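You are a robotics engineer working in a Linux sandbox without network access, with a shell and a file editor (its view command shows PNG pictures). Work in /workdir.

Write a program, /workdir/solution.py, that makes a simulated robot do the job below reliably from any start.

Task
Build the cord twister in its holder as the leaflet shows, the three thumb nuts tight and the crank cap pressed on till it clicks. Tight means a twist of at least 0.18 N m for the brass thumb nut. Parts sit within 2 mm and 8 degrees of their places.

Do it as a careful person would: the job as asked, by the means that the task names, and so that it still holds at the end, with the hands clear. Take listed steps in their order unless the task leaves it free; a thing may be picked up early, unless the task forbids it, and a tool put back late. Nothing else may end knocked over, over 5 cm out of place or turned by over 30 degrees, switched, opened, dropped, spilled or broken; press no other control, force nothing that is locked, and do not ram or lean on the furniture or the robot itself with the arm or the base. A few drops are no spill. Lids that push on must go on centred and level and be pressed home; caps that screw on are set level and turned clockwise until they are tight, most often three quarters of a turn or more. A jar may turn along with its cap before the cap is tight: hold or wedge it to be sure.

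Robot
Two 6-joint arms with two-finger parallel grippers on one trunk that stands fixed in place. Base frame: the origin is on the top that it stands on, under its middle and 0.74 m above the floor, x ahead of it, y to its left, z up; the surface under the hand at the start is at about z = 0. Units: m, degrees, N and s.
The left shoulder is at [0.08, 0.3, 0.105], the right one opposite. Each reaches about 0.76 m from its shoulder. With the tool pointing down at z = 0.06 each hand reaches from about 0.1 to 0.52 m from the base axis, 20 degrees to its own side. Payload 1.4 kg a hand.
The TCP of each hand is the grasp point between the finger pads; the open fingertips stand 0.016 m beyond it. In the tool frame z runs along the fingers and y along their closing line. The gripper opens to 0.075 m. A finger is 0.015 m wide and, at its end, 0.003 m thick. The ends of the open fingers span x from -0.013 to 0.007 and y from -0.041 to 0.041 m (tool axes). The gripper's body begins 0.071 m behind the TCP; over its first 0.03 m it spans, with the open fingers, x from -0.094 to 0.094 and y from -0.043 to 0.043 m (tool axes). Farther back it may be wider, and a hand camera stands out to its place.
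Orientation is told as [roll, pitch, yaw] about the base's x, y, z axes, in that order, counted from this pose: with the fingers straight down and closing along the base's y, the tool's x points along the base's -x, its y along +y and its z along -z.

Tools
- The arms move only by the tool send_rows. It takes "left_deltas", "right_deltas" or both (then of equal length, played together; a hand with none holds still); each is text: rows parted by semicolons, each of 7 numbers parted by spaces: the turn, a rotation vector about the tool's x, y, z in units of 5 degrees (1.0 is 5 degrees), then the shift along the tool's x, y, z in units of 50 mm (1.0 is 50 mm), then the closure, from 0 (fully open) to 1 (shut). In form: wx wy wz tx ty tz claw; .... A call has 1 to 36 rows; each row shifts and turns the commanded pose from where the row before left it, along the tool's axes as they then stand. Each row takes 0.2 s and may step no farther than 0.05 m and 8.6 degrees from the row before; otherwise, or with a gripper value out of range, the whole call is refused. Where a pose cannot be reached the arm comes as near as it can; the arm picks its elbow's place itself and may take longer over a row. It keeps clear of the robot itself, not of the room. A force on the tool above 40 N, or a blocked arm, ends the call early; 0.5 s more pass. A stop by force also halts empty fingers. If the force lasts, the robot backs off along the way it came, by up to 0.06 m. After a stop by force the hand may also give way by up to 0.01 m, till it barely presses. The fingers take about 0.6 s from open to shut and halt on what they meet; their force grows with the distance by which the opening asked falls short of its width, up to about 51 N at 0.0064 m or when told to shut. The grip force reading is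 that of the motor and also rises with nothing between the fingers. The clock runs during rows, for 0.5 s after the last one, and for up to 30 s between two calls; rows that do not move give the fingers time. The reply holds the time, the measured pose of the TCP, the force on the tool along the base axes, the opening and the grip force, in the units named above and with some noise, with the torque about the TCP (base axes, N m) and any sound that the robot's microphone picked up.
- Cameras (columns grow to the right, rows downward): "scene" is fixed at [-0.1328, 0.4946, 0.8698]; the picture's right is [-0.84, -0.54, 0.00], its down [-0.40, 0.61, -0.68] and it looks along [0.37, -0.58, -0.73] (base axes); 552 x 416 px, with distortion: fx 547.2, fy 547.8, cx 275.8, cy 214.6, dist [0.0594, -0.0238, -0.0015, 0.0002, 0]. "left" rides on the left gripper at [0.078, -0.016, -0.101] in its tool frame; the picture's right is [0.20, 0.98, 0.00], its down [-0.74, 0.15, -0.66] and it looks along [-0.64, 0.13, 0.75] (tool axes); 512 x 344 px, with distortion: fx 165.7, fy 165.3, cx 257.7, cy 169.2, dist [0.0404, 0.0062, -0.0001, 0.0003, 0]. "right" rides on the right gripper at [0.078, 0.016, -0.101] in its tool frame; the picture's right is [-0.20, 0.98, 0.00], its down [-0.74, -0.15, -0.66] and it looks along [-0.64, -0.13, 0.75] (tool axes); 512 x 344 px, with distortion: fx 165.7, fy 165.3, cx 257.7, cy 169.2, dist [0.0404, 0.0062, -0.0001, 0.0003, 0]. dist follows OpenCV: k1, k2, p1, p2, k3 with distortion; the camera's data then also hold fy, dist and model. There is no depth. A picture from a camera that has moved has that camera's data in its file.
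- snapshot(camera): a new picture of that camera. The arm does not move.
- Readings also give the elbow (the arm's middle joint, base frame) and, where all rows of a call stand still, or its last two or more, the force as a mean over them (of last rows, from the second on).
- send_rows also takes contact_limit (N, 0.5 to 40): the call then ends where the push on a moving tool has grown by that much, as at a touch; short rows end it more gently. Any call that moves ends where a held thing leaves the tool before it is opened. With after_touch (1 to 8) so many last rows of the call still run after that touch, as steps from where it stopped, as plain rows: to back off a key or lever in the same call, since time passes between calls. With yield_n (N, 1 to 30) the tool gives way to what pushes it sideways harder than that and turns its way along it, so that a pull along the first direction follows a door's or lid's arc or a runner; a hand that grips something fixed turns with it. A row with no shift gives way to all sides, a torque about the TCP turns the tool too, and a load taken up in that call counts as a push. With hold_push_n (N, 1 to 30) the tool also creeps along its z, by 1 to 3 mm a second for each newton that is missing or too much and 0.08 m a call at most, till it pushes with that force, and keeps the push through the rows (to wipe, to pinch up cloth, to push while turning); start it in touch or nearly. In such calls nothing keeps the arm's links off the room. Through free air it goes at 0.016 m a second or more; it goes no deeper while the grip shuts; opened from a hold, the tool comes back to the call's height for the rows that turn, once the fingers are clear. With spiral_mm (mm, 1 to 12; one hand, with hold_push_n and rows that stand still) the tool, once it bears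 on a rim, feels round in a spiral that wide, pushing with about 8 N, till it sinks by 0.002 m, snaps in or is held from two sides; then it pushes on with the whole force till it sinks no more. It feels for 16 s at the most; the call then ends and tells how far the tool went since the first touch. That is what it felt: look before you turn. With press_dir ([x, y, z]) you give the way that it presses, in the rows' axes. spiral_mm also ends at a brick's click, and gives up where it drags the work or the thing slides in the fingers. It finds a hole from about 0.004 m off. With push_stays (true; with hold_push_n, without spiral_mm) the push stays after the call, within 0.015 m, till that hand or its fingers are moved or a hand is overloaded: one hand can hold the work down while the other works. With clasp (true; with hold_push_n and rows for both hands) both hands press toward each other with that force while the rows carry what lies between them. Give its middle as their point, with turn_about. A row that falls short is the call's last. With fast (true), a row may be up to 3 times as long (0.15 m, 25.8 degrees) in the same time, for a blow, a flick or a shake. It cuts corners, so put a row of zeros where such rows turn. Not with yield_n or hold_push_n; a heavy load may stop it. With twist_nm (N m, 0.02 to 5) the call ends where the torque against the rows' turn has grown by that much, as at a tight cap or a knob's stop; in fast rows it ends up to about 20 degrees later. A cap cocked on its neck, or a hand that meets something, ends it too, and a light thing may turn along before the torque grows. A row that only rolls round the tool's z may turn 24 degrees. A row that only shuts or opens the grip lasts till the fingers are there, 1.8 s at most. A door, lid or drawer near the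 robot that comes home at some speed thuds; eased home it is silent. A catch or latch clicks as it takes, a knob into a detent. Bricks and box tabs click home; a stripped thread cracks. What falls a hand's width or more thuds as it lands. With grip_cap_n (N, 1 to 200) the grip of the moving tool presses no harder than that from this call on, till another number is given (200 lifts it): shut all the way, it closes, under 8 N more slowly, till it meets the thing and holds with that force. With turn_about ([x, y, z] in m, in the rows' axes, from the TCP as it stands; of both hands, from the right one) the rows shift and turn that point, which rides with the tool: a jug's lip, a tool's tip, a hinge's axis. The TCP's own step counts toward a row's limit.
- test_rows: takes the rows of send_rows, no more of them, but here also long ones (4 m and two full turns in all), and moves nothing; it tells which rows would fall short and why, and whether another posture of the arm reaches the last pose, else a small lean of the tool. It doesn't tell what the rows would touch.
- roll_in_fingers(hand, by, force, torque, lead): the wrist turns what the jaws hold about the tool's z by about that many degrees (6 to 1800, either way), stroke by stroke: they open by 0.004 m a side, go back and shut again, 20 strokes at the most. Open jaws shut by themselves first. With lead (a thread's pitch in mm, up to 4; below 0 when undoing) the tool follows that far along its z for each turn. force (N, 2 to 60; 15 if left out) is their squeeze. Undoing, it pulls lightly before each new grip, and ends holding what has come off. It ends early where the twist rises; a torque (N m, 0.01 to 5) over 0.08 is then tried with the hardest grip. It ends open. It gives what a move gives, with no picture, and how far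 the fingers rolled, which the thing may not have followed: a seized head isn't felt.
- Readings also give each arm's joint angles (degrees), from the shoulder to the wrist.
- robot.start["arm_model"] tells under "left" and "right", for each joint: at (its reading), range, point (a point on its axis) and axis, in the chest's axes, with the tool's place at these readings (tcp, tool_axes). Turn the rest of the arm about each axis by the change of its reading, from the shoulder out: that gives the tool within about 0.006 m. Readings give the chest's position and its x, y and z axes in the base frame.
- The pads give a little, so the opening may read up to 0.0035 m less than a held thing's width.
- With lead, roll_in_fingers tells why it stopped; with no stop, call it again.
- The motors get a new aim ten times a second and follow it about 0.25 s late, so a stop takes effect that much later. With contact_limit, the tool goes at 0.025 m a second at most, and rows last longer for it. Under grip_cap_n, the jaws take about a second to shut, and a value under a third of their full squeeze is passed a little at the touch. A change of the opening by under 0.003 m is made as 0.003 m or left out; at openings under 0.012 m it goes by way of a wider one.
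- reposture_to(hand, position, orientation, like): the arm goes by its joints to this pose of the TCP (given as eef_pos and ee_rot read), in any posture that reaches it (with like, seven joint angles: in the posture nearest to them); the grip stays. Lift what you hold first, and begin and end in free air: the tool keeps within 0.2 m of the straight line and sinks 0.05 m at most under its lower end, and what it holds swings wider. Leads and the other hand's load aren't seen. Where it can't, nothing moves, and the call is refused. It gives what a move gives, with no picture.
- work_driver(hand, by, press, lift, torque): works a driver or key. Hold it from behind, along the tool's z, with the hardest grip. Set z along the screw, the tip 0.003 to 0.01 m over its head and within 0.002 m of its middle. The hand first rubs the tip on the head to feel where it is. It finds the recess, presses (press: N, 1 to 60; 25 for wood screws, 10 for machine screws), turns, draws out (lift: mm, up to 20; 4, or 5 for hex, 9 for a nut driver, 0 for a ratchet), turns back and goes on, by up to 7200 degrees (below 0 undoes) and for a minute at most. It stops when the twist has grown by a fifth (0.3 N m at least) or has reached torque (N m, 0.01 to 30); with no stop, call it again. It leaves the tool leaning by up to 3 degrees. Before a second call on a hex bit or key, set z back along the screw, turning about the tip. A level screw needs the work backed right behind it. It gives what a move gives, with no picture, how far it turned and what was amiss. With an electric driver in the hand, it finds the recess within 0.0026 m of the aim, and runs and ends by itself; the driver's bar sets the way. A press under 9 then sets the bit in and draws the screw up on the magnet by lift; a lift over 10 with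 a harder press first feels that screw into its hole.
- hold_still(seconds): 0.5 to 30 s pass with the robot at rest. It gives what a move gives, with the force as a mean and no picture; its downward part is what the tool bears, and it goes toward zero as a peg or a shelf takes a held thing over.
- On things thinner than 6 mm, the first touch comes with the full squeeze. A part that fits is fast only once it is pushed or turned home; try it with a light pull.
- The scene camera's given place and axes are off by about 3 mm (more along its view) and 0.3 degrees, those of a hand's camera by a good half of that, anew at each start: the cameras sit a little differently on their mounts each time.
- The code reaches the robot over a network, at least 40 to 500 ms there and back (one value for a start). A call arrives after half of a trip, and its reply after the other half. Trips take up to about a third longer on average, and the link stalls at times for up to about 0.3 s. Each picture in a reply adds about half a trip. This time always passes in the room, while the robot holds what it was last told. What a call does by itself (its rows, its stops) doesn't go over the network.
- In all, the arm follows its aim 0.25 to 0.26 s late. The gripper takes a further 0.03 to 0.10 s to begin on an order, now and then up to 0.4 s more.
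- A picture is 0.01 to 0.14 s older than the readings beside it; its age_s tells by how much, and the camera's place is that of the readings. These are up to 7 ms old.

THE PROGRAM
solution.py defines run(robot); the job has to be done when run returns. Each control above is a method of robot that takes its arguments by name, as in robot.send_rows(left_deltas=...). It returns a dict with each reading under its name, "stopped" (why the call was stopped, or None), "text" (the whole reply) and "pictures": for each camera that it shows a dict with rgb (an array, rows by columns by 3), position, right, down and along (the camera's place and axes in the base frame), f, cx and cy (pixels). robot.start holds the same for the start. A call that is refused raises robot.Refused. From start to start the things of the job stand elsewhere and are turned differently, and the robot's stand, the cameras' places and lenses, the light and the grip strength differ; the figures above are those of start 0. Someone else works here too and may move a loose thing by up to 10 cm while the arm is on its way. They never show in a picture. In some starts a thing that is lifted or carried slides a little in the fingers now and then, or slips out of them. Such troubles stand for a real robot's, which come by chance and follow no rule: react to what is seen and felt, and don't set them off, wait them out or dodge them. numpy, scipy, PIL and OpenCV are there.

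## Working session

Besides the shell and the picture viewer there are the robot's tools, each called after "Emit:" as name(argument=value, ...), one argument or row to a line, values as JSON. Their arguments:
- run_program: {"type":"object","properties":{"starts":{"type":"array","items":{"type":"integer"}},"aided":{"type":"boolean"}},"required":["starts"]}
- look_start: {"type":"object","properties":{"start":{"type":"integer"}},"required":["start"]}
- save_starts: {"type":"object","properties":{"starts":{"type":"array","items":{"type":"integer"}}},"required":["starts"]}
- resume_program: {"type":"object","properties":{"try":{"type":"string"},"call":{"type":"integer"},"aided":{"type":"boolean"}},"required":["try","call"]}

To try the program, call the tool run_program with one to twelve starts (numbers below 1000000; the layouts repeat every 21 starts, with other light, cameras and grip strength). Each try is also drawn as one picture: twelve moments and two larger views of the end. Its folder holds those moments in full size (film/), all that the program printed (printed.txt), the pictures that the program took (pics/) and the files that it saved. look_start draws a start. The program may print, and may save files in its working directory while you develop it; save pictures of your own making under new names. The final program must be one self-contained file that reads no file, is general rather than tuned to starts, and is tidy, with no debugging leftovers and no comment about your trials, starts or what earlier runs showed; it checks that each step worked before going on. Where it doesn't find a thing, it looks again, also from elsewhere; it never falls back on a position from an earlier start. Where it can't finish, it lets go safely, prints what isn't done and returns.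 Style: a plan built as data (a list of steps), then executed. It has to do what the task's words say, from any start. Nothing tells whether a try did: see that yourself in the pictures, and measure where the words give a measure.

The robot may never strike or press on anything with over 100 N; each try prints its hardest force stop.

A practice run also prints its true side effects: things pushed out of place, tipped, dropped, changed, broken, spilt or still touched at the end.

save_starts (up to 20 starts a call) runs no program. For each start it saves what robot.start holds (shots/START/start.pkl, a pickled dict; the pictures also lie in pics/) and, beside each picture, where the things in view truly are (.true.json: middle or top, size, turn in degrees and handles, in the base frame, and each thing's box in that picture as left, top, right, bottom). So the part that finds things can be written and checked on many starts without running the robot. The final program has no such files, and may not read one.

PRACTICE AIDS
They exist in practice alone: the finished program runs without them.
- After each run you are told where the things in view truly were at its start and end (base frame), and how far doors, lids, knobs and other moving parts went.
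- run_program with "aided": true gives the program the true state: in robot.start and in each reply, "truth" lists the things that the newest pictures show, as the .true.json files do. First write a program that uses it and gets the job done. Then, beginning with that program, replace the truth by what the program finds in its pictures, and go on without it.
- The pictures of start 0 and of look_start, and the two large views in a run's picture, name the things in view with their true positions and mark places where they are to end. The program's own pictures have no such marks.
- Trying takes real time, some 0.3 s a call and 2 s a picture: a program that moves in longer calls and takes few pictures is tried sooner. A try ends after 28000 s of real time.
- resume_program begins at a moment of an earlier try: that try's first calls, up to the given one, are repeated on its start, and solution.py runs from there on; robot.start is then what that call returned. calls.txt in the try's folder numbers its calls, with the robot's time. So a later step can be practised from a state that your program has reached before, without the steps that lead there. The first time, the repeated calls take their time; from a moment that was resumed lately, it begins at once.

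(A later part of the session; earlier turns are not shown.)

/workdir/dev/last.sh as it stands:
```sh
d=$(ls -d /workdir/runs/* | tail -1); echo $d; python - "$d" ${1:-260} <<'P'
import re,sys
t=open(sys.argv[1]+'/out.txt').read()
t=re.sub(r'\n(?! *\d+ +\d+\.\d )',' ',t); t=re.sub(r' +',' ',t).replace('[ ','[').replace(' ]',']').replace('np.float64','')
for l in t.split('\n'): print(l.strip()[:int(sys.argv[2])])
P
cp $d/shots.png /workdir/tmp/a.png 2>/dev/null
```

```bash
cd /workdir; sh dev/last.sh 190 | cut -c1-190
```

```text
/workdir/runs/039_start35
0 0.0 STEP s0 survey the table cpu0
74 154.0 STEP s1 find the parts cpu22
74 154.0 open_end 0.16
74 154.0 search 34 70s new ['nut[132 -79 8] t0 s0.80', 'cover[51 -295 13] t5 s0.83', 'drive[75 227 24] t0 s0.72', 'pinion[-31 280 14] t90 s0.65', 'spacer[151 0 14] t0 s0.84', 'pinion[-144 19
74 154.0 STEP s2 lift the paddle off parts under it cpu93
74 154.0 cost spacer[107 -17 14] t0 s0.68 False -0.4
74 154.0 cost crank[-148 36 28] t22 s0.51 False -0.1
74 154.0 STEP s3 clear the holder cpu93
82 201.8 inspect crank[-148 36 28] t22 s0.51 -> crank[-148 36 29] t21 s0.53 T[0.6 -0. -0.6] t22 11s
82 201.8 cost spacer[107 -17 14] t0 s0.68 False -0.4
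82 201.8 cost spacer[107 -17 14] t0 s0.68 True -0.2
82 201.8 cost crank[-148 36 29] t21 s0.53 False -0.1
82 201.8 cost crank[-148 36 29] t21 s0.53 True -0.1
82 201.8 STEP s4 paddle in its holder cpu106
82 201.8 STEP s5 bush 1 cpu106
86 218.8 inspect bush[-189 126 9] t0 s0.61 -> bush[-189 126 9] t0 s0.72 T[-1.2 0.3 0.2] t0 3s
86 218.8 PLAN bush[-189 126 9] t0 s0.72 right c0.9 g17 o31 [-0. -0. 26.] leans 0 0 to [36 0 51] t0 direct 1s
94 239.9 grasp ov0.79 open15.4 f55 [0.6 0.3 -0.]
95 241.4 HOME h95
97 249.2 measure [0.3 0. 0.7 -0.1 0.1 0.] sd [0.6 0.6 1.1] off [-0.7 0.5 0.2] T[0.3 0.2 -0.2] t1 0s
99 250.7 miss [-0.5 1. 14.8] T[0.4 -0. 0.1] t1
101 253.3 miss [0.4 -0.5 1.5] T[0.3 0.6 -0.3] t0
104 257.6 miss [-0.7 0.6 -0.9] T[-0.8 0.7 -0.6] t0
108 261.0 confirm ov0.86 T[-0.1 0. 0.3] t0
108 261.0 STEP s6 bush 2 cpu112
108 261.0 PLAN bush[-133 332 9] t0 s0.68 left c0.9 g17 o31 [-0. -0. 26.] leans 0 0 to [-18 31 51] t0 direct 1s
117 278.7 grasp ov0.66 open15.4 f55 [0.7 0.2 -0.1]
118 280.0 HOME h118
120 283.9 measure [-0. 0.3 0.4 -0. -0.9 0.] sd [0.7 0.5 1.1] off [0.6 0.4 0.1] T[0.6 0.2 0.4] t0 0s
122 285.4 miss [0.3 0.5 14.4] T[0.4 -0.2 0.6] t1
124 288.0 miss [-0.1 0.6 2.7] T[1.1 -0.2 -0.1] t1
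127 292.5 miss [-0.1 0.2 0.6] T[0.1 0.6 -0.2] t0
131 296.6 confirm ov0.82 T[0.1 0.2 0.3] t0
131 296.6 STEP s7 bush 3 cpu114
131 296.6 PLAN bush[181 262 9] t0 s0.66 left c2.5 g17 o31 [-2. -0. 26.] leans 7 7 to [-18 -31 51] t0 direct 1s
141 313.6 grasp ov0.64 open15.4 f55 [0. -0.7 -0.]
142 315.0 HOME h142
144 319.4 measure [0.7 0.1 1.5 0. -0.3 0.] sd [0.6 0.7 1.3] off [2.1 1.4 -0.5] T[1.6 0.9 -1.9] t0 0s
146 320.9 miss [1.5 1.3 11.] T[1.5 1. -1.8] t0
148 322.0 miss [-0.6 -0.1 11.] T[1.4 1.6 -1.7] t0
150 324.6 miss [-1. 0.9 6.4] T[2. 1.6 -1.4] t1
152 327.8 miss [-0.3 -0.8 6.3] T[2.7 1.9 -1.5] t0
154 331.0 miss [-0.2 -0.7 6.1] T[1.8 2. -1.7] t0
156 334.1 miss [1.7 1.5 2.4] T[2.7 1.1 -1.3] t1
159 339.1 miss [-0.1 0.3 -1.3] T[0.8 -0.1 -1.] t0
163 343.6 confirm ov0.83 T[1. -0.3 0.3] t0
163 343.6 STEP s8 pinion 1 cpu118
168 362.5 inspect pinion[-144 196 13] t96 s0.68 -> pinion[-144 197 14] t93 s0.71 T[0.1 0.3 -0.5] t96 9s
168 362.5 PLAN pinion[-220 -43 14] t89 s0.76 left c-0.4 g28 o42 [-39. -0. 23.] leans 14 1 to [-153 111 3] t73 relay 6s
177 394.4 grasp ov0.92 open26.5 f55 [-0.5 -0.1 -0.3]
180 400.6 measure [-0.6 1.2 0.1 -0.2 0.3 -0.9] sd [0.5 0.7 1.1] off [0. -0. -0.] T[0.7 0.7 -0.4] t73 0s
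185 406.3 laid pinion[-169 150 16] t71 s0.77 True T[0.7 1.9 0.4] t73
185 406.3 PLAN pinion[-169 150 16] t71 s0.77 left c0.9 g13.5 o27 [-47. -0. 39.] leans 11 59 to [36 0 32] t0 direct 0s
194 415.7 grasp ov0.95 open11.9 f55 [-0.2 -0.9 0.6]
195 417.1 HOME h195
197 423.1 measure [-0. 0. 0. 0. 0. 0.] sd [1.2 1.6 1.6] off [-0.1 -1.1 -0.4] T[-0.2 0.6 0.6] t4 0s
199 424.6 miss [-0.5 -0.2 39.3] T[-0.4 -0.4 0.2] t3
201 427.2 miss [0.7 0.4 35.8] T[-0.4 0.4 0.6] t3
203 430.6 miss [1.3 0.2 36.] T[0.2 0.2 0.8] t3
205 433.9 miss [1.2 -0.1 36.1] T[-0. -0.1 1.] t3
207 437.4 miss [0.3 0.4 36.1] T[-0.8 0.2 0.9] t3
209 440.7 miss [-1.3 0.3 26.3] T[-0.5 -1.5 1.1] t4
214 448.2 miss [0.1 -1. 0.9] T[0.9 -1.2 0.8] t3
218 451.8 confirm ov0.89 T[-0. -1.1 -0.1] t0
218 451.8 STEP s9 pinion 2 cpu137
218 451.8 PLAN pinion[-144 197 14] t93 s0.71 left c-0.4 g28 o42 [-41. -0. 14.] leans 15 17 to [-148 151 3] t73 relay 4s
227 469.4 grasp ov0.80 open25.4 f55 [0.6 1.5 -1.4]
230 473.4 measure [-0.2 0.5 1. -0. 0.5 -0.6] sd [0.5 0.2 1.1] off [-0. -0.6 0.2] T[-1.6 0.3 -0.6] t79 0s
235 478.7 laid pinion[-185 153 15] t70 s0.47 False T[-1.9 1.3 -0.2] t73
238 488.4 ! send_rows {} None ["left hand out of reach, approached as far as the arm can: row 17 (row 17: the arm can't take that pose from this posture; short by 0.024 m and 5.0 degrees)"]
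238 488.4 TROUBLE pinion 2: the left arm was stopped: out of reach
244 501.5 search 3 10s new ['pinion[-185 152 16] t72 s0.76'] missing []
244 501.5 PLAN pinion[-185 152 16] t72 s0.76 right c0.5 g28 o42 [-32. -0. 37.] leans 20 52 to [-18 31 32] t0 direct 0s
253 529.5 grasp ov0.87 open25.9 f55 [0.8 1.2 -0.2]
254 530.9 HOME h254
256 538.5 measure [-0.6 -0.1 0.8 0. 0.4 0.] sd [1.1 0.9 1.4] off [-0.7 1. -0.1] T[0.2 0.4 1.8] t1 0s
258 540.0 miss [-0.4 0.5 37.9] T[0.8 0.6 1.7] t2
260 541.1 miss [-0.4 0.8 38.6] T[0.7 -0.1 1.4] t2
262 543.6 miss [-0.7 0.5 31.3] T[0.9 0.3 2.2] t3
265 551.7 stir [19.1 2. 1.] [-1.3 -0.2 13.3]
268 555.6 miss [0.4 -0.1 1.7] T[0.9 -0.3 1.6] t2
272 559.4 confirm ov0.82 T[0.1 0.1 -0.1] t0
272 559.4 STEP s10 pinion 3 cpu157
272 559.4 PLAN pinion[-31 280 14] t90 s0.65 right c2.5 g13.5 o21 [-47. -0. 39.] leans 30 59 to [-18 -31 32] t0 direct 0s
281 572.3 grasp ov0.82 open12.2 f55 [0.7 0.3 1.1]
282 573.6 HOME h282
284 580.8 measure [-0.2 -0. 0. -0. 0. -0.] sd [0.8 1.8 1.6] off [-0.5 0.4 0.2] T[1.1 -1.7 2.2] t3 0s
286 582.3 miss [-0.1 0.2 41.2] T[0.7 -1.7 2.] t3
288 584.8 miss [0.5 -0.3 37.3] T[1.3 -1.3 2.1] t3
290 588.1 miss [0.2 0. 37.3] T[1.2 -1.1 2.1] t4
292 591.5 miss [0.5 0.3 37.4] T[0.6 -1.6 2.2] t3
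294 594.7 miss [-2.1 -0.6 37.3] T[1. -1.5 2.1] t3
296 597.8 miss [-1. -0.9 37.3] T[1. -1.9 2.2] t3
298 601.2 miss [0.6 0.3 37.4] T[0.6 -1.6 2.2] t3
300 604.5 miss [-0.4 0.7 37.3] T[0.7 -1.2 2.2] t3
302 607.7 miss [-0.9 -0.1 37.4] T[1. -1. 2.2] t3
304 610.8 miss [-0.1 -1.1 37.2] T[1. -1.9 2.1] t3
306 614.2 miss [1.1 0.7 37.5] T[1.2 -1.2 2.3] t3
308 617.5 miss [0.1 1.6 37.4] T[1.1 -1.3 1.2] t3
310 620.7 miss [-0.3 -1.1 37.3] T[0.7 -1.9 2.1] t3
313 623.8 measure [0. -0. -0. -0. -0. -0.] sd [0.8 1.8 1.6] off [0.3 -0.9 0.2] T[1. -1. 1.7] t3 0s
315 625.4 miss [1.9 0.6 42.5] T[0.8 -1.3 1.4] t3
317 626.5 miss [1.2 0.5 42.] T[1.1 -1.4 1.8] t3
319 629.0 miss [0.4 0.8 37.3] T[1.1 -1.3 2.2] t4
321 632.4 miss [-1.9 0.4 37.3] T[1.2 -1.6 1.1] t4
323 635.5 miss [-0.8 0.5 37.5] T[1. -1.5 2.3] t4
325 638.7 miss [-1. -0.6 37.3] T[0.9 -1.6 2.1] t3
327 641.8 miss [-0.1 -0.6 37.2] T[0.8 -1.7 2.1] t4
329 645.0 miss [-0.4 -4.6 31.4] T[0.8 -1. 2.2] t2
334 652.4 miss [-0.4 2. 0.8] T[0.5 3.8 0.7] t4
338 656.3 confirm ov0.89 T[1. 0.9 -0.1] t0
338 656.3 STEP s11 drive gear cpu162
340 660.0 phase pinion 9.0 0.68
340 660.0 phase pinion -1.5 0.89
340 660.0 phase pinion -13.4 0.90
349 675.5 grasp ov0.89 open11.9 f55 [-1.6 0.6 0.]
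349 675.5 TROUBLE drive gear: out of the right arm's reach
353 680.8 phase pinion 8.2 0.84
353 680.8 phase pinion -1.9 0.91
353 680.8 phase pinion -13.3 0.88
361 695.0 grasp ov0.89 open12.2 f55 [0.5 -2.6 0.]
362 696.6 sweep 0 14 None 14.1 [-0.7 -1.1 2.4] tw 0.01 op12.2
363 697.4 sweep 14 14 None 14.4 [-0.3 -1.2 2.1] tw 0.01 op12.2
368 704.8 phase pinion 7.8 0.90
368 704.8 phase pinion 11.0 0.74
368 704.8 phase pinion -13.3 0.84
376 718.4 grasp ov0.89 open11.9 f55 [-2. -0.1 0.]
377 719.5 sweep 0 -7 None -6.7 [-0.9 0.3 1.1] tw 0.05 op11.9
378 720.3 sweep -7 -7 None -7.4 [-1. 0.1 1.1] tw 0.04 op11.9
383 726.2 phase pinion 7.7 0.86
383 726.2 phase pinion 11.1 0.83
383 726.2 phase pinion 9.7 0.87
387 735.6 inspect drive[75 227 24] t0 s0.72 -> drive[76 226 24] t1 s0.66 T[0.3 0.3 -1.8] t0 3s
387 735.6 PLAN drive[76 226 24] t1 s0.66 left c0.1 g10 o24 [-17. -0. 52.] leans 23 22 to [0 0 51] t0 direct 0s
396 752.9 grasp ov0.90 open8.6 f55 [-2.8 -1.2 0.1]
397 754.6 HOME h397
400 764.3 measure [-2.1 -0.3 2.9 -0.1 0.2 -0.] sd [0.7 0.4 1.5] off [-0.2 0.5 -0.3] T[-1. 0.4 -5.3] t1 0s
401 764.3 phase drive 5.8 0.44
403 766.9 miss [-1.6 -0.4 9.3] T[-0.4 1.4 -5.7] t1
405 768.0 miss [-0.4 -0.2 13.] T[-0.2 0.7 -6.] t1
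407 770.3 miss [-3.1 2.4 3.9] T[-0.3 1. -6.1] t2
409 772.8 miss [-0.9 -0.2 3.3] T[-0.4 0.9 -5.7] t1
410 777.4 stir [0. 3. 1.] [-1.8 -0. -5.]
411 777.4 miss [-0.6 0.6 -5.5] T[0.2 1.3 -5.5] t2
415 781.0 confirm ov0.90 T[0.1 1. 0.] t0
415 781.0 TROUBLE drive gear: a drive gear was not seen in its seat
415 781.0 TROUBLE drive gear: the pinions' teeth could not be aligned
415 781.0 TROUBLE drive gear: the pinions' teeth could not be aligned
415 781.0 TROUBLE drive gear: the pinions' teeth could not be aligned
415 781.0 TROUBLE drive gear: the pinions' teeth could not be aligned
415 781.0 TROUBLE drive gear: the pinions' teeth could not be aligned
415 781.0 TROUBLE drive gear: the pinions' teeth could not be aligned
415 781.0 FAILED it went wrong too often
415 781.0 END False cpu191
```

```bash
cd /workdir; wc -l src/*.py; ls dev tmp runs | head -150
```

```text
   191 src/a_geom.py
   134 src/b_camera.py
   199 src/c_calib.py
   151 src/d_shapes.py
   190 src/e_arm.py
    78 src/g_paddle.py
   156 src/h_parts.py
   294 src/i_see.py
   235 src/k_plan.py
   211 src/m_bench.py
   356 src/n_work.py
   273 src/p_job.py
  2468 total
dev:
__pycache__
ba.py
cam.py
dims.py
exp.py
fitm.py
full.py
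har.py
k_plan_old.txt
kin.py
last.sh
ld.py
off.py
off2.py
pall.sh
rec.py
show.py

runs:
002_start20
003_start2
004_start2
004_start5
004_start8
005_start2
005_start23
005_start26
005_start29
005_start5
005_start8
006_start8
007_start0
007_start1
007_start3
007_start4
007_start6
007_start7
008_start10
008_start11
008_start12
008_start13
008_start14
008_start2
008_start3
008_start9
009_start10
009_start13
009_start2
010_start2
011_start2
012_start2
013_start2
014_start2
015_start2
016_start2
017_start2
018_start2
019_start2
020_start2
021_start2
022_start2
023_start2
024_start2
025_start2
026_start2
027_start2
028_start2
029_start2
030_start2
031_start2
032_start2
033_start2
034_start2
035_start2
036_start2
037_start2
038_start2
039_start35

tmp:
V8.pkl
a.png
bench_10.pkl
bench_11.pkl
bench_12.pkl
bench_13.pkl
bench_14.pkl
bench_2.pkl
bench_3.pkl
bench_9.pkl
c1.py
c2.py
c3.py
c4.py
c5.py
close_bush.pkl
close_cap.pkl
close_cover.pkl
close_crank.pkl
close_gear.pkl
close_nut.pkl
close_spacer.pkl
close_spindle.pkl
colours.pkl
d1.py
d_bush.png
d_cap.png
d_cover.png
d_crank.png
d_gear.png
d_nut.png
d_spacer.png
d_spindle.png
dims_bush.pkl
dims_cap.pkl
dims_cover.pkl
dims_crank.pkl
dims_gear.pkl
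dims_nut.pkl
dims_spacer.pkl
dims_spindle.pkl
e1.py
e2.py
e3.py
k1.py
k2.py
lst.py
lst2.py
m0.png
m12.png
m16.png
m4.png
m8.png
mem.txt
o.png
o0.txt
o1.txt
o2.txt
p1.py
pick_survey.py
prof
src_c5
src_c6
t1.py
t10.py
t11.py
t12.py
t13.py
t14.py
```

```bash
cd /workdir; cat src/n_work.py
```

```text
# ---------------------------------------------------------------- handling one part

FINE = (2.5, 1.6, 1, 0.7, 0.5)
PRESENT = 0.35


class Stuck(Trouble):
    """A held part did not go into its seat."""


def realigned(kind, old, new):
    """A part's new frame, spun like the old one if its spin cannot be seen."""
    if not kind.round:
        return new
    if new[:3, 2] @ old[:3, 2] < 0:
        new = new @ pose(TOOL_DOWN, kind.height * UP)
    return pose(shortest_turn(old[:3, 2], new[:3, 2]) @ old[:3, :3], new[:3, 3])


class Handling:
    """One arm bringing one part to a goal frame. Heights and misses are in mm from that goal."""

    def __init__(self, bench, move):
        self.bench, self.move, self.arm, self.part, self.kind = bench, move, move.arm, move.part, move.part.kind
        self.hand, self.goal = move.hand, move.goal
        self.offset, self.doubt, self.retreat = np.zeros(3), np.eye(3), None

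    @property
    def around(self):
        return self.bench.solids(self.part)

    @property
    def frame(self):
        """Where the held part is, by the joints and by what the last picture added to them."""
        return shifted(self.arm.tool, self.offset) @ inverse(self.hand)

    @property
    def load(self):
        return Cloud(place(inverse(self.hand), self.kind.points))

    @property
    def spin(self):
        """How far the hand is turned from the goal; clockwise it may be over half a turn."""
        return wrap(yaw_of(self.frame) - yaw_of(self.goal) + 2) - 2

    def tool_at(self, height, spin=0.0):
        return shifted(self.goal @ flat_pose(0, 0, spin) @ self.hand, height * MM * UP)

    def reach(self):
        arm, move = self.arm, self.move
        if arm.opening > move.opening + 2 * MM:
            arm.set_jaws(move.opening)
        self.bench.go(arm, arm.joints(shifted(move.start @ move.hand, move.way_in)))
        if arm.opening < move.opening - 2 * MM:
            arm.set_jaws(move.opening)

    def grasp(self):
        """Goes to the part, makes sure that it is still there, and closes on it."""
        arm, kind, move, part, bench = self.arm, self.kind, self.move, self.part, self.bench
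        self.reach()
        view = bench.look(arm)
        doubt = spread((2, 2, 0.3), (0.3, 0.3, 3) if abs(part.frame[2, 2]) > 0.999 else 1.5)
        frame = realigned(kind, move.start, fit_edges(kind, part.frame, [view], self.around, FINE, doubt)[0])
        if not (part.confirmed or part.seated) and colour_overlap(kind, frame[None], [view], self.around)[0] < PRESENT:
            found = bench.inspect(part)
            if found:
                found.confirmed = norm(found.heart - part.heart) < 3 * MM
            raise Trouble(f"a {kind.name} was not seen where it had been")
        pick = frame @ move.hand
        self.retreat = shifted(pick, move.way_in)
        arm.glide(shifted(pick, 0.25 * move.way_in), 12 * MM)
        arm.settle(pick)
        arm.set_jaws(0, grip_cap_n=200)
        if not -5.5 * MM < arm.opening - move.grip.width * MM < 2.5 * MM:
            raise Trouble(f"the fingers missed a {kind.name}")
        held = inverse(arm.tool) @ frame
        held[:3, :3] = shortest_turn(held[:3, 2], held[:3, 2] * (1, 0, 1)) @ held[:3, :3]
        held[1, 3] -= place(held, np.array([move.grip.x, 0, np.mean(move.grip.z)]) * MM)[1]
        self.hand = inverse(held)

    def take(self):
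        self.grasp()
        self.arm.held, self.part.seated, self.retreat = self.part, False, None
        self.arm.glide(shifted(self.arm.tool, self.move.way_up), 6 * MM)

    def sight(self):
        """A picture from the hand, tied to the paddle if that is in its holder."""
        arm, bench = self.arm, self.bench
        view = bench.look(arm)
        if bench.paddle.seated:
            marks = [part for part in bench.parts if part.seated and part.kind in (COVER, SPACER) and part is not self.part]
            register(view, bench.origin, marks, np.r_[self.around, self.kind.solids(self.frame)])
            self.offset = (view.pose @ inverse(arm.mount))[:3, 3] - arm.tool[:3, 3]
        return view

    def miss(self, look=True):
        if look:
            self.sight()
        return (self.frame[:3, 3] - self.goal[:3, 3]) / MM

    def measure(self):
        """Finds how the part sits in the fingers; it may have slid or swung there."""
        kind, view, tool = self.kind, self.sight(), shifted(self.arm.tool, self.offset)
        axes, upright = np.kron(np.eye(2), tool[:3, :3]), spread((0, 0, 1.5), (0, 0, 0 if kind.round else 1.5))
        fits = [fit_edges(kind, self.frame, [view], self.around, FINE, axes @ spread((1, 0.6, 1), (0.7, 2, 0.7)) @ axes.T + upright)]
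        for swing in (0, -12, 12):
            guess = turned_about(self.frame, place(tool, 8 * MM * UP), swing * DEG * tool[:3, 1])
            wide = axes @ spread((5, 0.6, 5), (0.7, 10, 0.7)) @ axes.T + upright
            frame, score, doubt = fit_edges(kind, guess, [view], self.around, (8, 6, 4) + FINE, wide)
            fits.append((frame, score - 0.08, doubt))
        frame, _, doubt = max(fits, key=lambda fit: fit[1])
        frame = realigned(kind, self.frame, frame)
        lever = np.c_[np.eye(3), np.cross(np.eye(3), frame[:3, 3] - place(frame, kind.heart)).T] / MM
        self.hand, self.doubt = inverse(frame) @ tool, lever @ doubt @ lever.T
        return view

    def carry(self, rise):
        """Brings the part over its goal and measures it there."""
        arm = self.arm
        self.bench.go(arm, arm.joints(self.tool_at(rise)), self.load)
        self.measure()
        if arm.clearance(np.nan_to_num(arm.joints(self.tool_at(0))), self.around)[0] < -1.5 * MM:
            raise Trouble(f"a {self.kind.name} has slid too far in the fingers")
        arm.trim = 0.8 * (arm.true_pose(arm.told_joints(arm.command))[:3, 3] - arm.tool[:3, 3]) - self.offset

    def hold_aside(self):
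        """Holds the part level and high on the arm's own side."""
        arm, draw = self.arm, self.bench.random.uniform
        frames = pose(axis_turn(2, draw(-2, 2, 600)), arm.foot + draw((0.1, -0.35, 0.03), (0.4, 0.35, 0.15), (600, 3)))
        q = arm.joints(frames[arm.sign * (self.goal[1, 3] - frames[:, 1, 3]) > 0.34] @ self.hand)
        q = q[arm.slack(q) > 8 * DEG]
        q = q[arm.clearance(q, self.bench.obstacles(arm), load=self.load) > 25 * MM]
        if not len(q):
            raise Trouble(f"there is no room to hold the {self.kind.name}")
        self.bench.go(arm, q[arm.effort(q).argmin()], self.load)
        self.part.frame = self.frame

    def hover(self, height, within, tries=3, spin=0.0, look=True):
        """Holds the part over its goal, and makes up for the joints' sag and friction."""
        for _ in range(tries):
            self.arm.glide(self.tool_at(height, spin), 4 * MM, rest=1)
            miss = self.miss(look) - height * UP
            self.arm.trim = self.arm.trim - 0.7 * miss * MM
            if norm(miss[:2]) < within and abs(miss[2]) < 2:
                break

    def aim(self, height, force=0.0, spin=0.0, aside=(0, 0, 0)):
        return self.arm.aim(shifted(self.tool_at(height, spin), np.multiply(aside, MM)), -force * UP, inverse(self.hand)[:3, 3])

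    def press(self, height, force=0.0):
        goal = self.aim(height, force)
        self.arm.move([*between(self.arm.command, goal, 2.5 * MM), goal, goal])

    def sweep(self, start, end, height, force=0.0, step=8 * DEG, **options):
        """Turns the hand about the goal's axis. Gives why it stopped early, if it did."""
        spins = np.linspace(start, end, 1 + max(1, math.ceil(abs(end - start) / step)))[1:]
        return self.arm.play([self.aim(height, force, spin) for spin in spins], **options)

    def stir(self, height, force, size):
        """Rubs the part round on what it has met."""
        ring = [self.aim(height, force, size * DEG * math.sin(1.5 * angle), size * heading(angle)) for angle in np.arange(17) * math.pi / 4]
        self.arm.move([*between(self.arm.command, ring[0], 2.5 * MM), *ring[1:], *[self.aim(height, force)] * 2])

    def feel_in(self, mouth, taps=12, reach=0.9):
        """Taps the part on the mouth of its seat, each time where it most likely fits, until it sinks in."""
        arm, random = self.arm, self.bench.random
        self.hover(mouth + 5, 2.0, 2)
        errors = random.multivariate_normal(np.zeros(3), 1.5 * self.doubt + 0.3 * np.eye(3), 3000)
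        weights = np.ones(len(errors))
        for tap in range(taps):
            weights /= weights.sum()
            choices = -errors[random.choice(len(errors), 150, p=weights), :2]
            gaps = choices[:, None] + errors[:, :2]
            aim = np.r_[choices[(np.exp(-dot(gaps, gaps) / 2) @ weights).argmax()], -weights @ errors[:, 2]]
            rows = [self.aim(mouth + height, force, aside=aim) for height, force in
                    ((4, 0), (4, 0), (2.6, 0), (1.3, 0), (0, 0), (0, 0.8), (0, 1.6), (0, 2.5), (0, 2.5))]
            arm.move([*between(arm.command, rows[0], 4 * MM), *rows[1:]])
            miss = self.miss() - mouth * UP
            if miss[2] < aim[2] - 2.5:
                arm.move([self.aim(mouth - depth, 2, aside=(*miss[:2], aim[2])) for depth in (3, 4.5, 6, 6, 6)])
                miss = self.miss(False) - mouth * UP
                if miss[2] < aim[2] - 5:
                    self.hand = inverse(self.goal) @ shifted(self.tool_at(0), np.r_[miss[:2], aim[2]] * MM)
                    return
            if abs(miss[2] - aim[2]) > 2.5:
                errors = errors * 1.2 - (miss[2] - aim[2]) * UP
            weights *= 1 - 0.85 * ramp(norm((errors + miss)[:, :2]), reach + 0.4, reach - 0.4)
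            weights *= (np.exp(-(errors[:, 2] + miss[2]) ** 2) + 0.02) ** (0.2 if tap else 1)
            arm.trim = arm.trim + 0.5 * (aim - miss) * (1, 1, 0) * MM
        raise Stuck(f"a {self.kind.name} did not find its seat")

    def lower(self, end=0.0, force=2.0, step=10.0, steer=0.0):
        """Lowers the part in steps to a height and presses it there, stirring it wherever it sticks."""
        start = self.miss(False)[2]
        for height in np.linspace(start, end, 2 + int(max(start - end, 0) / step))[1:]:
            last = height == end
            self.press(height, force * last)
            for stirs in range(4):
                miss = self.miss(steer > 0 or last)
                self.arm.trim = self.arm.trim - steer * miss * (1, 1, 0) * MM
                if miss[2] < height + (2.5 if last else 4):
                    break
                if stirs == 3:
                    raise Stuck(f"a {self.kind.name} stuck {miss[2]:.0f} mm over its seat")
                self.stir(height, force + stirs, 1 + stirs)

    def withdraw(self, rise):
        if norm(self.miss(False)[:2]) < 20 and self.miss(False)[2] < rise:
            self.arm.glide(shifted(self.arm.tool, (rise - self.miss(False)[2]) * MM * UP), 3 * MM)

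    def release(self):
        arm, tool = self.arm, self.arm.tool
        arm.trim = np.zeros(3)
        arm.glide(tool)
        arm.set_jaws(self.move.grip.width * MM + LET_GO)
        arm.held, self.part.frame, self.retreat = None, self.goal, shifted(tool, self.move.way_out)
        arm.glide(self.retreat)
        self.retreat = None

    def confirm(self):
        """Checks by sight that the released part is at its goal."""
        self.hand = inverse(self.goal) @ shifted(self.arm.tool, self.offset)
        view = self.sight()
        frame = fit_edges(self.kind, self.goal, [view], self.around, FINE, spread((0.3, 0.3, 3), 0.5))[0]
        if abs(frame[2, 3] - self.goal[2, 3]) > 2.5 * MM or colour_overlap(self.kind, frame[None], [view], self.around)[0] < PRESENT:
            raise Trouble(f"a {self.kind.name} was not seen in its seat")
        self.part.seated = True

    def lay_down(self):
        """Puts the held part on the free spot that is its goal, and sees how it has come to lie."""
        self.carry(RELAY_RISE / MM)
        self.arm.glide(self.tool_at(-0.5), 4 * MM, rest=1)
        self.release()
        part, view = self.part, self.bench.look(self.arm)
        frame = fit_edges(self.kind, self.goal, [view], self.around, (4,) + FINE, spread((4, 4, 0.5), (3, 3, 8)))[0]
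        found = appraised(self.kind, realigned(self.kind, self.goal, frame), [view], self.around, FINE, spread(0.5, 1))
        part.frame, part.confirmed = realigned(self.kind, self.goal, found.frame), False
        part.inspected = found.score > SURE and norm(part.heart - place(self.goal, self.kind.heart)) < 5 * MM
        part.score = found.score if part.inspected else LIKELY

    def abandon(self):
        """Empties the hand after a trouble, and leaves the part to be looked at again."""
        arm, part, bench = self.arm, self.part, self.bench
        if arm.held and arm.opening > 2 * MM:
            self.withdraw(60 if self.kind in (SPACER, COVER, PINION) else 30)
            bench.failed_grasps.append(self.move.start @ self.move.hand)
            frames = np.concatenate([like_frames(self.kind, frame, 2) for frame in bench.resting_places(part, (0,))])
            holds = Holds(arm, self.kind, frames, self.around, RELAY_RISE, choices=(self.hand[None], np.array([self.move.grip]), np.zeros(1)))
            holds.costs += 4 * (0 not in self.kind.rests) * (frames[:, 2, 2] > 0.99)
            move = best_move(part, [holds], [holds])
            if not move:
                raise Trouble(f"no place was found for a {self.kind.name}")
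            self.goal, self.move = move.goal, replace(self.move, way_out=move.way_out)
            return self.lay_down()
        if arm.held:
            arm.held, part.frame = None, self.goal if norm(self.miss(False)[:2]) < 10 else at_rest(self.kind, self.frame, self.around)
            arm.glide(shifted(arm.tool, 10 * MM * UP))
        elif self.retreat is not None:
            bench.failed_grasps.append(self.move.start @ self.move.hand)
            arm.set_jaws(max(self.move.opening, arm.opening + LET_GO))
            retreat, self.retreat = self.retreat, None
            arm.glide(retreat)
        if not part.seated:
            part.score, part.inspected, part.confirmed = LIKELY, False, False

    # how each kind of part is brought home

    def slip_in(self, seat):
        self.feel_in(seat.mouth)
        self.lower(force=seat.force)

    def steer_down(self, seat):
        self.hover(seat.mouth + 6, 0.8)
        self.lower(force=seat.force, step=3.5, steer=0.4)

    def mesh_in(self, seat):
        """Turns the drive gear's teeth to the gaps of the pinions', and tries round about that until it sinks."""
        view, goal = self.sight(), self.goal
        wanted = 7.5 * DEG - self.bench.pinion_phase / 2 + yaw_of(self.bench.origin)
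        spin = wrap(wanted - yaw_of(goal) - tooth_phase(DRIVE, self.frame, [view], self.around)[0], 15 * DEG)
        for offset in (0, -2, 2, -4, 4, -1, 1, -6, 6):
            self.goal = goal @ flat_pose(0, 0, spin + offset * DEG)
            self.hover(seat.mouth + 5, 0.7, 4)
            self.press(seat.mouth - 1, 1.5)
            if self.miss()[2] < seat.mouth - 2:
                return self.lower(force=seat.force)
        raise Stuck("the drive gear did not mesh")

    def turn_in(self, seat):
        """Sets the crank on the shaft and turns it to and fro until it drops on the square."""
        arm = self.arm
        self.feel_in(seat.mouth)
        self.lower(11, 2)

        def cost(end):
            tools = np.array([self.tool_at(6, spin) for spin in np.linspace(0, end, 8)])
            return (awkwardness(arm, tools) + tightness(arm.clearance(np.nan_to_num(arm.joints(tools)), self.around) + MM)).max()

        end = min((seat.sweep * DEG, -seat.sweep * DEG), key=cost)
        if cost(end) == np.inf:
            raise Trouble("there is no room to turn the crank")
        height, spin = self.miss(False)[2], 0.0
        for stage in np.abs((np.arange(1, 31) + 5) % 10 - 5):
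            if self.miss(False)[2] < 7:
                break
            self.sweep(spin, end * stage / 5, height, 3, 3 * DEG)
            spin = end * stage / 5
        self.sweep(spin, 0, self.miss(False)[2], 1, 4 * DEG)
        self.lower(force=seat.force)

    def click_on(self, seat):
        self.arm.clicked = False
        self.feel_in(seat.mouth, 20, 0.6)
        self.lower(1.5, 3)
        for force in (6, 9, 13, 17, 21):
            self.press(0, force)
            if self.arm.clicked:
                return self.press(0, force + 2)
        raise Stuck("the cap did not click")

    def screw_down(self, stroke):
        """Runs a nut down its stud with a light grip, stroke by stroke, and tightens it with a firm one."""
        arm, frees, start = self.arm, [0.06], 0.0
        self.reach()
        self.sight()
        self.retreat, arm.trim = self.tool_at(20), -self.offset
        for count in range(round(30 * math.pi / stroke)):
            self.hover(0, 1.5, 2, start, False)
            arm.set_jaws(0, grip_cap_n=14)
            if not 20 * MM < arm.opening < 30 * MM:
                raise Trouble("the fingers missed a thumb nut")
            stopped = self.sweep(start, -stroke, 0, 1.0, twist_nm=0.11)
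            if stopped or arm.twist > np.median(frees) + 0.1 or count * stroke > 14 * math.pi:
                if self.tighten(stroke, np.median(frees)):
                    return self.release()
            else:
                frees.append(arm.twist)
            spin = self.spin
            arm.move([self.aim(0, 0, spin)])
            arm.set_jaws(NUT_OPENING)
            start = spin + 30 * DEG * round(-spin / (30 * DEG) - 0.3)
            self.sweep(spin, start, 0)
        raise Trouble("a thumb nut did not get tight")

    def tighten(self, stroke, free):
        """Turns a nut on with a grip that slips before the thread would strip. Tells whether it got tight."""
        self.arm.set_jaws(0, grip_cap_n=42)
        twists, spin = [0.0], self.spin
        for angle in np.arange(spin - 4 * DEG, max(-stroke - 2 * DEG, spin - 70 * DEG), -4 * DEG):
            self.arm.move([self.aim(0, 0, angle)] * 2)
            twists.append(self.arm.twist - free)
            if min(twists[-2:]) > 0.26:
                return True
        return False
```

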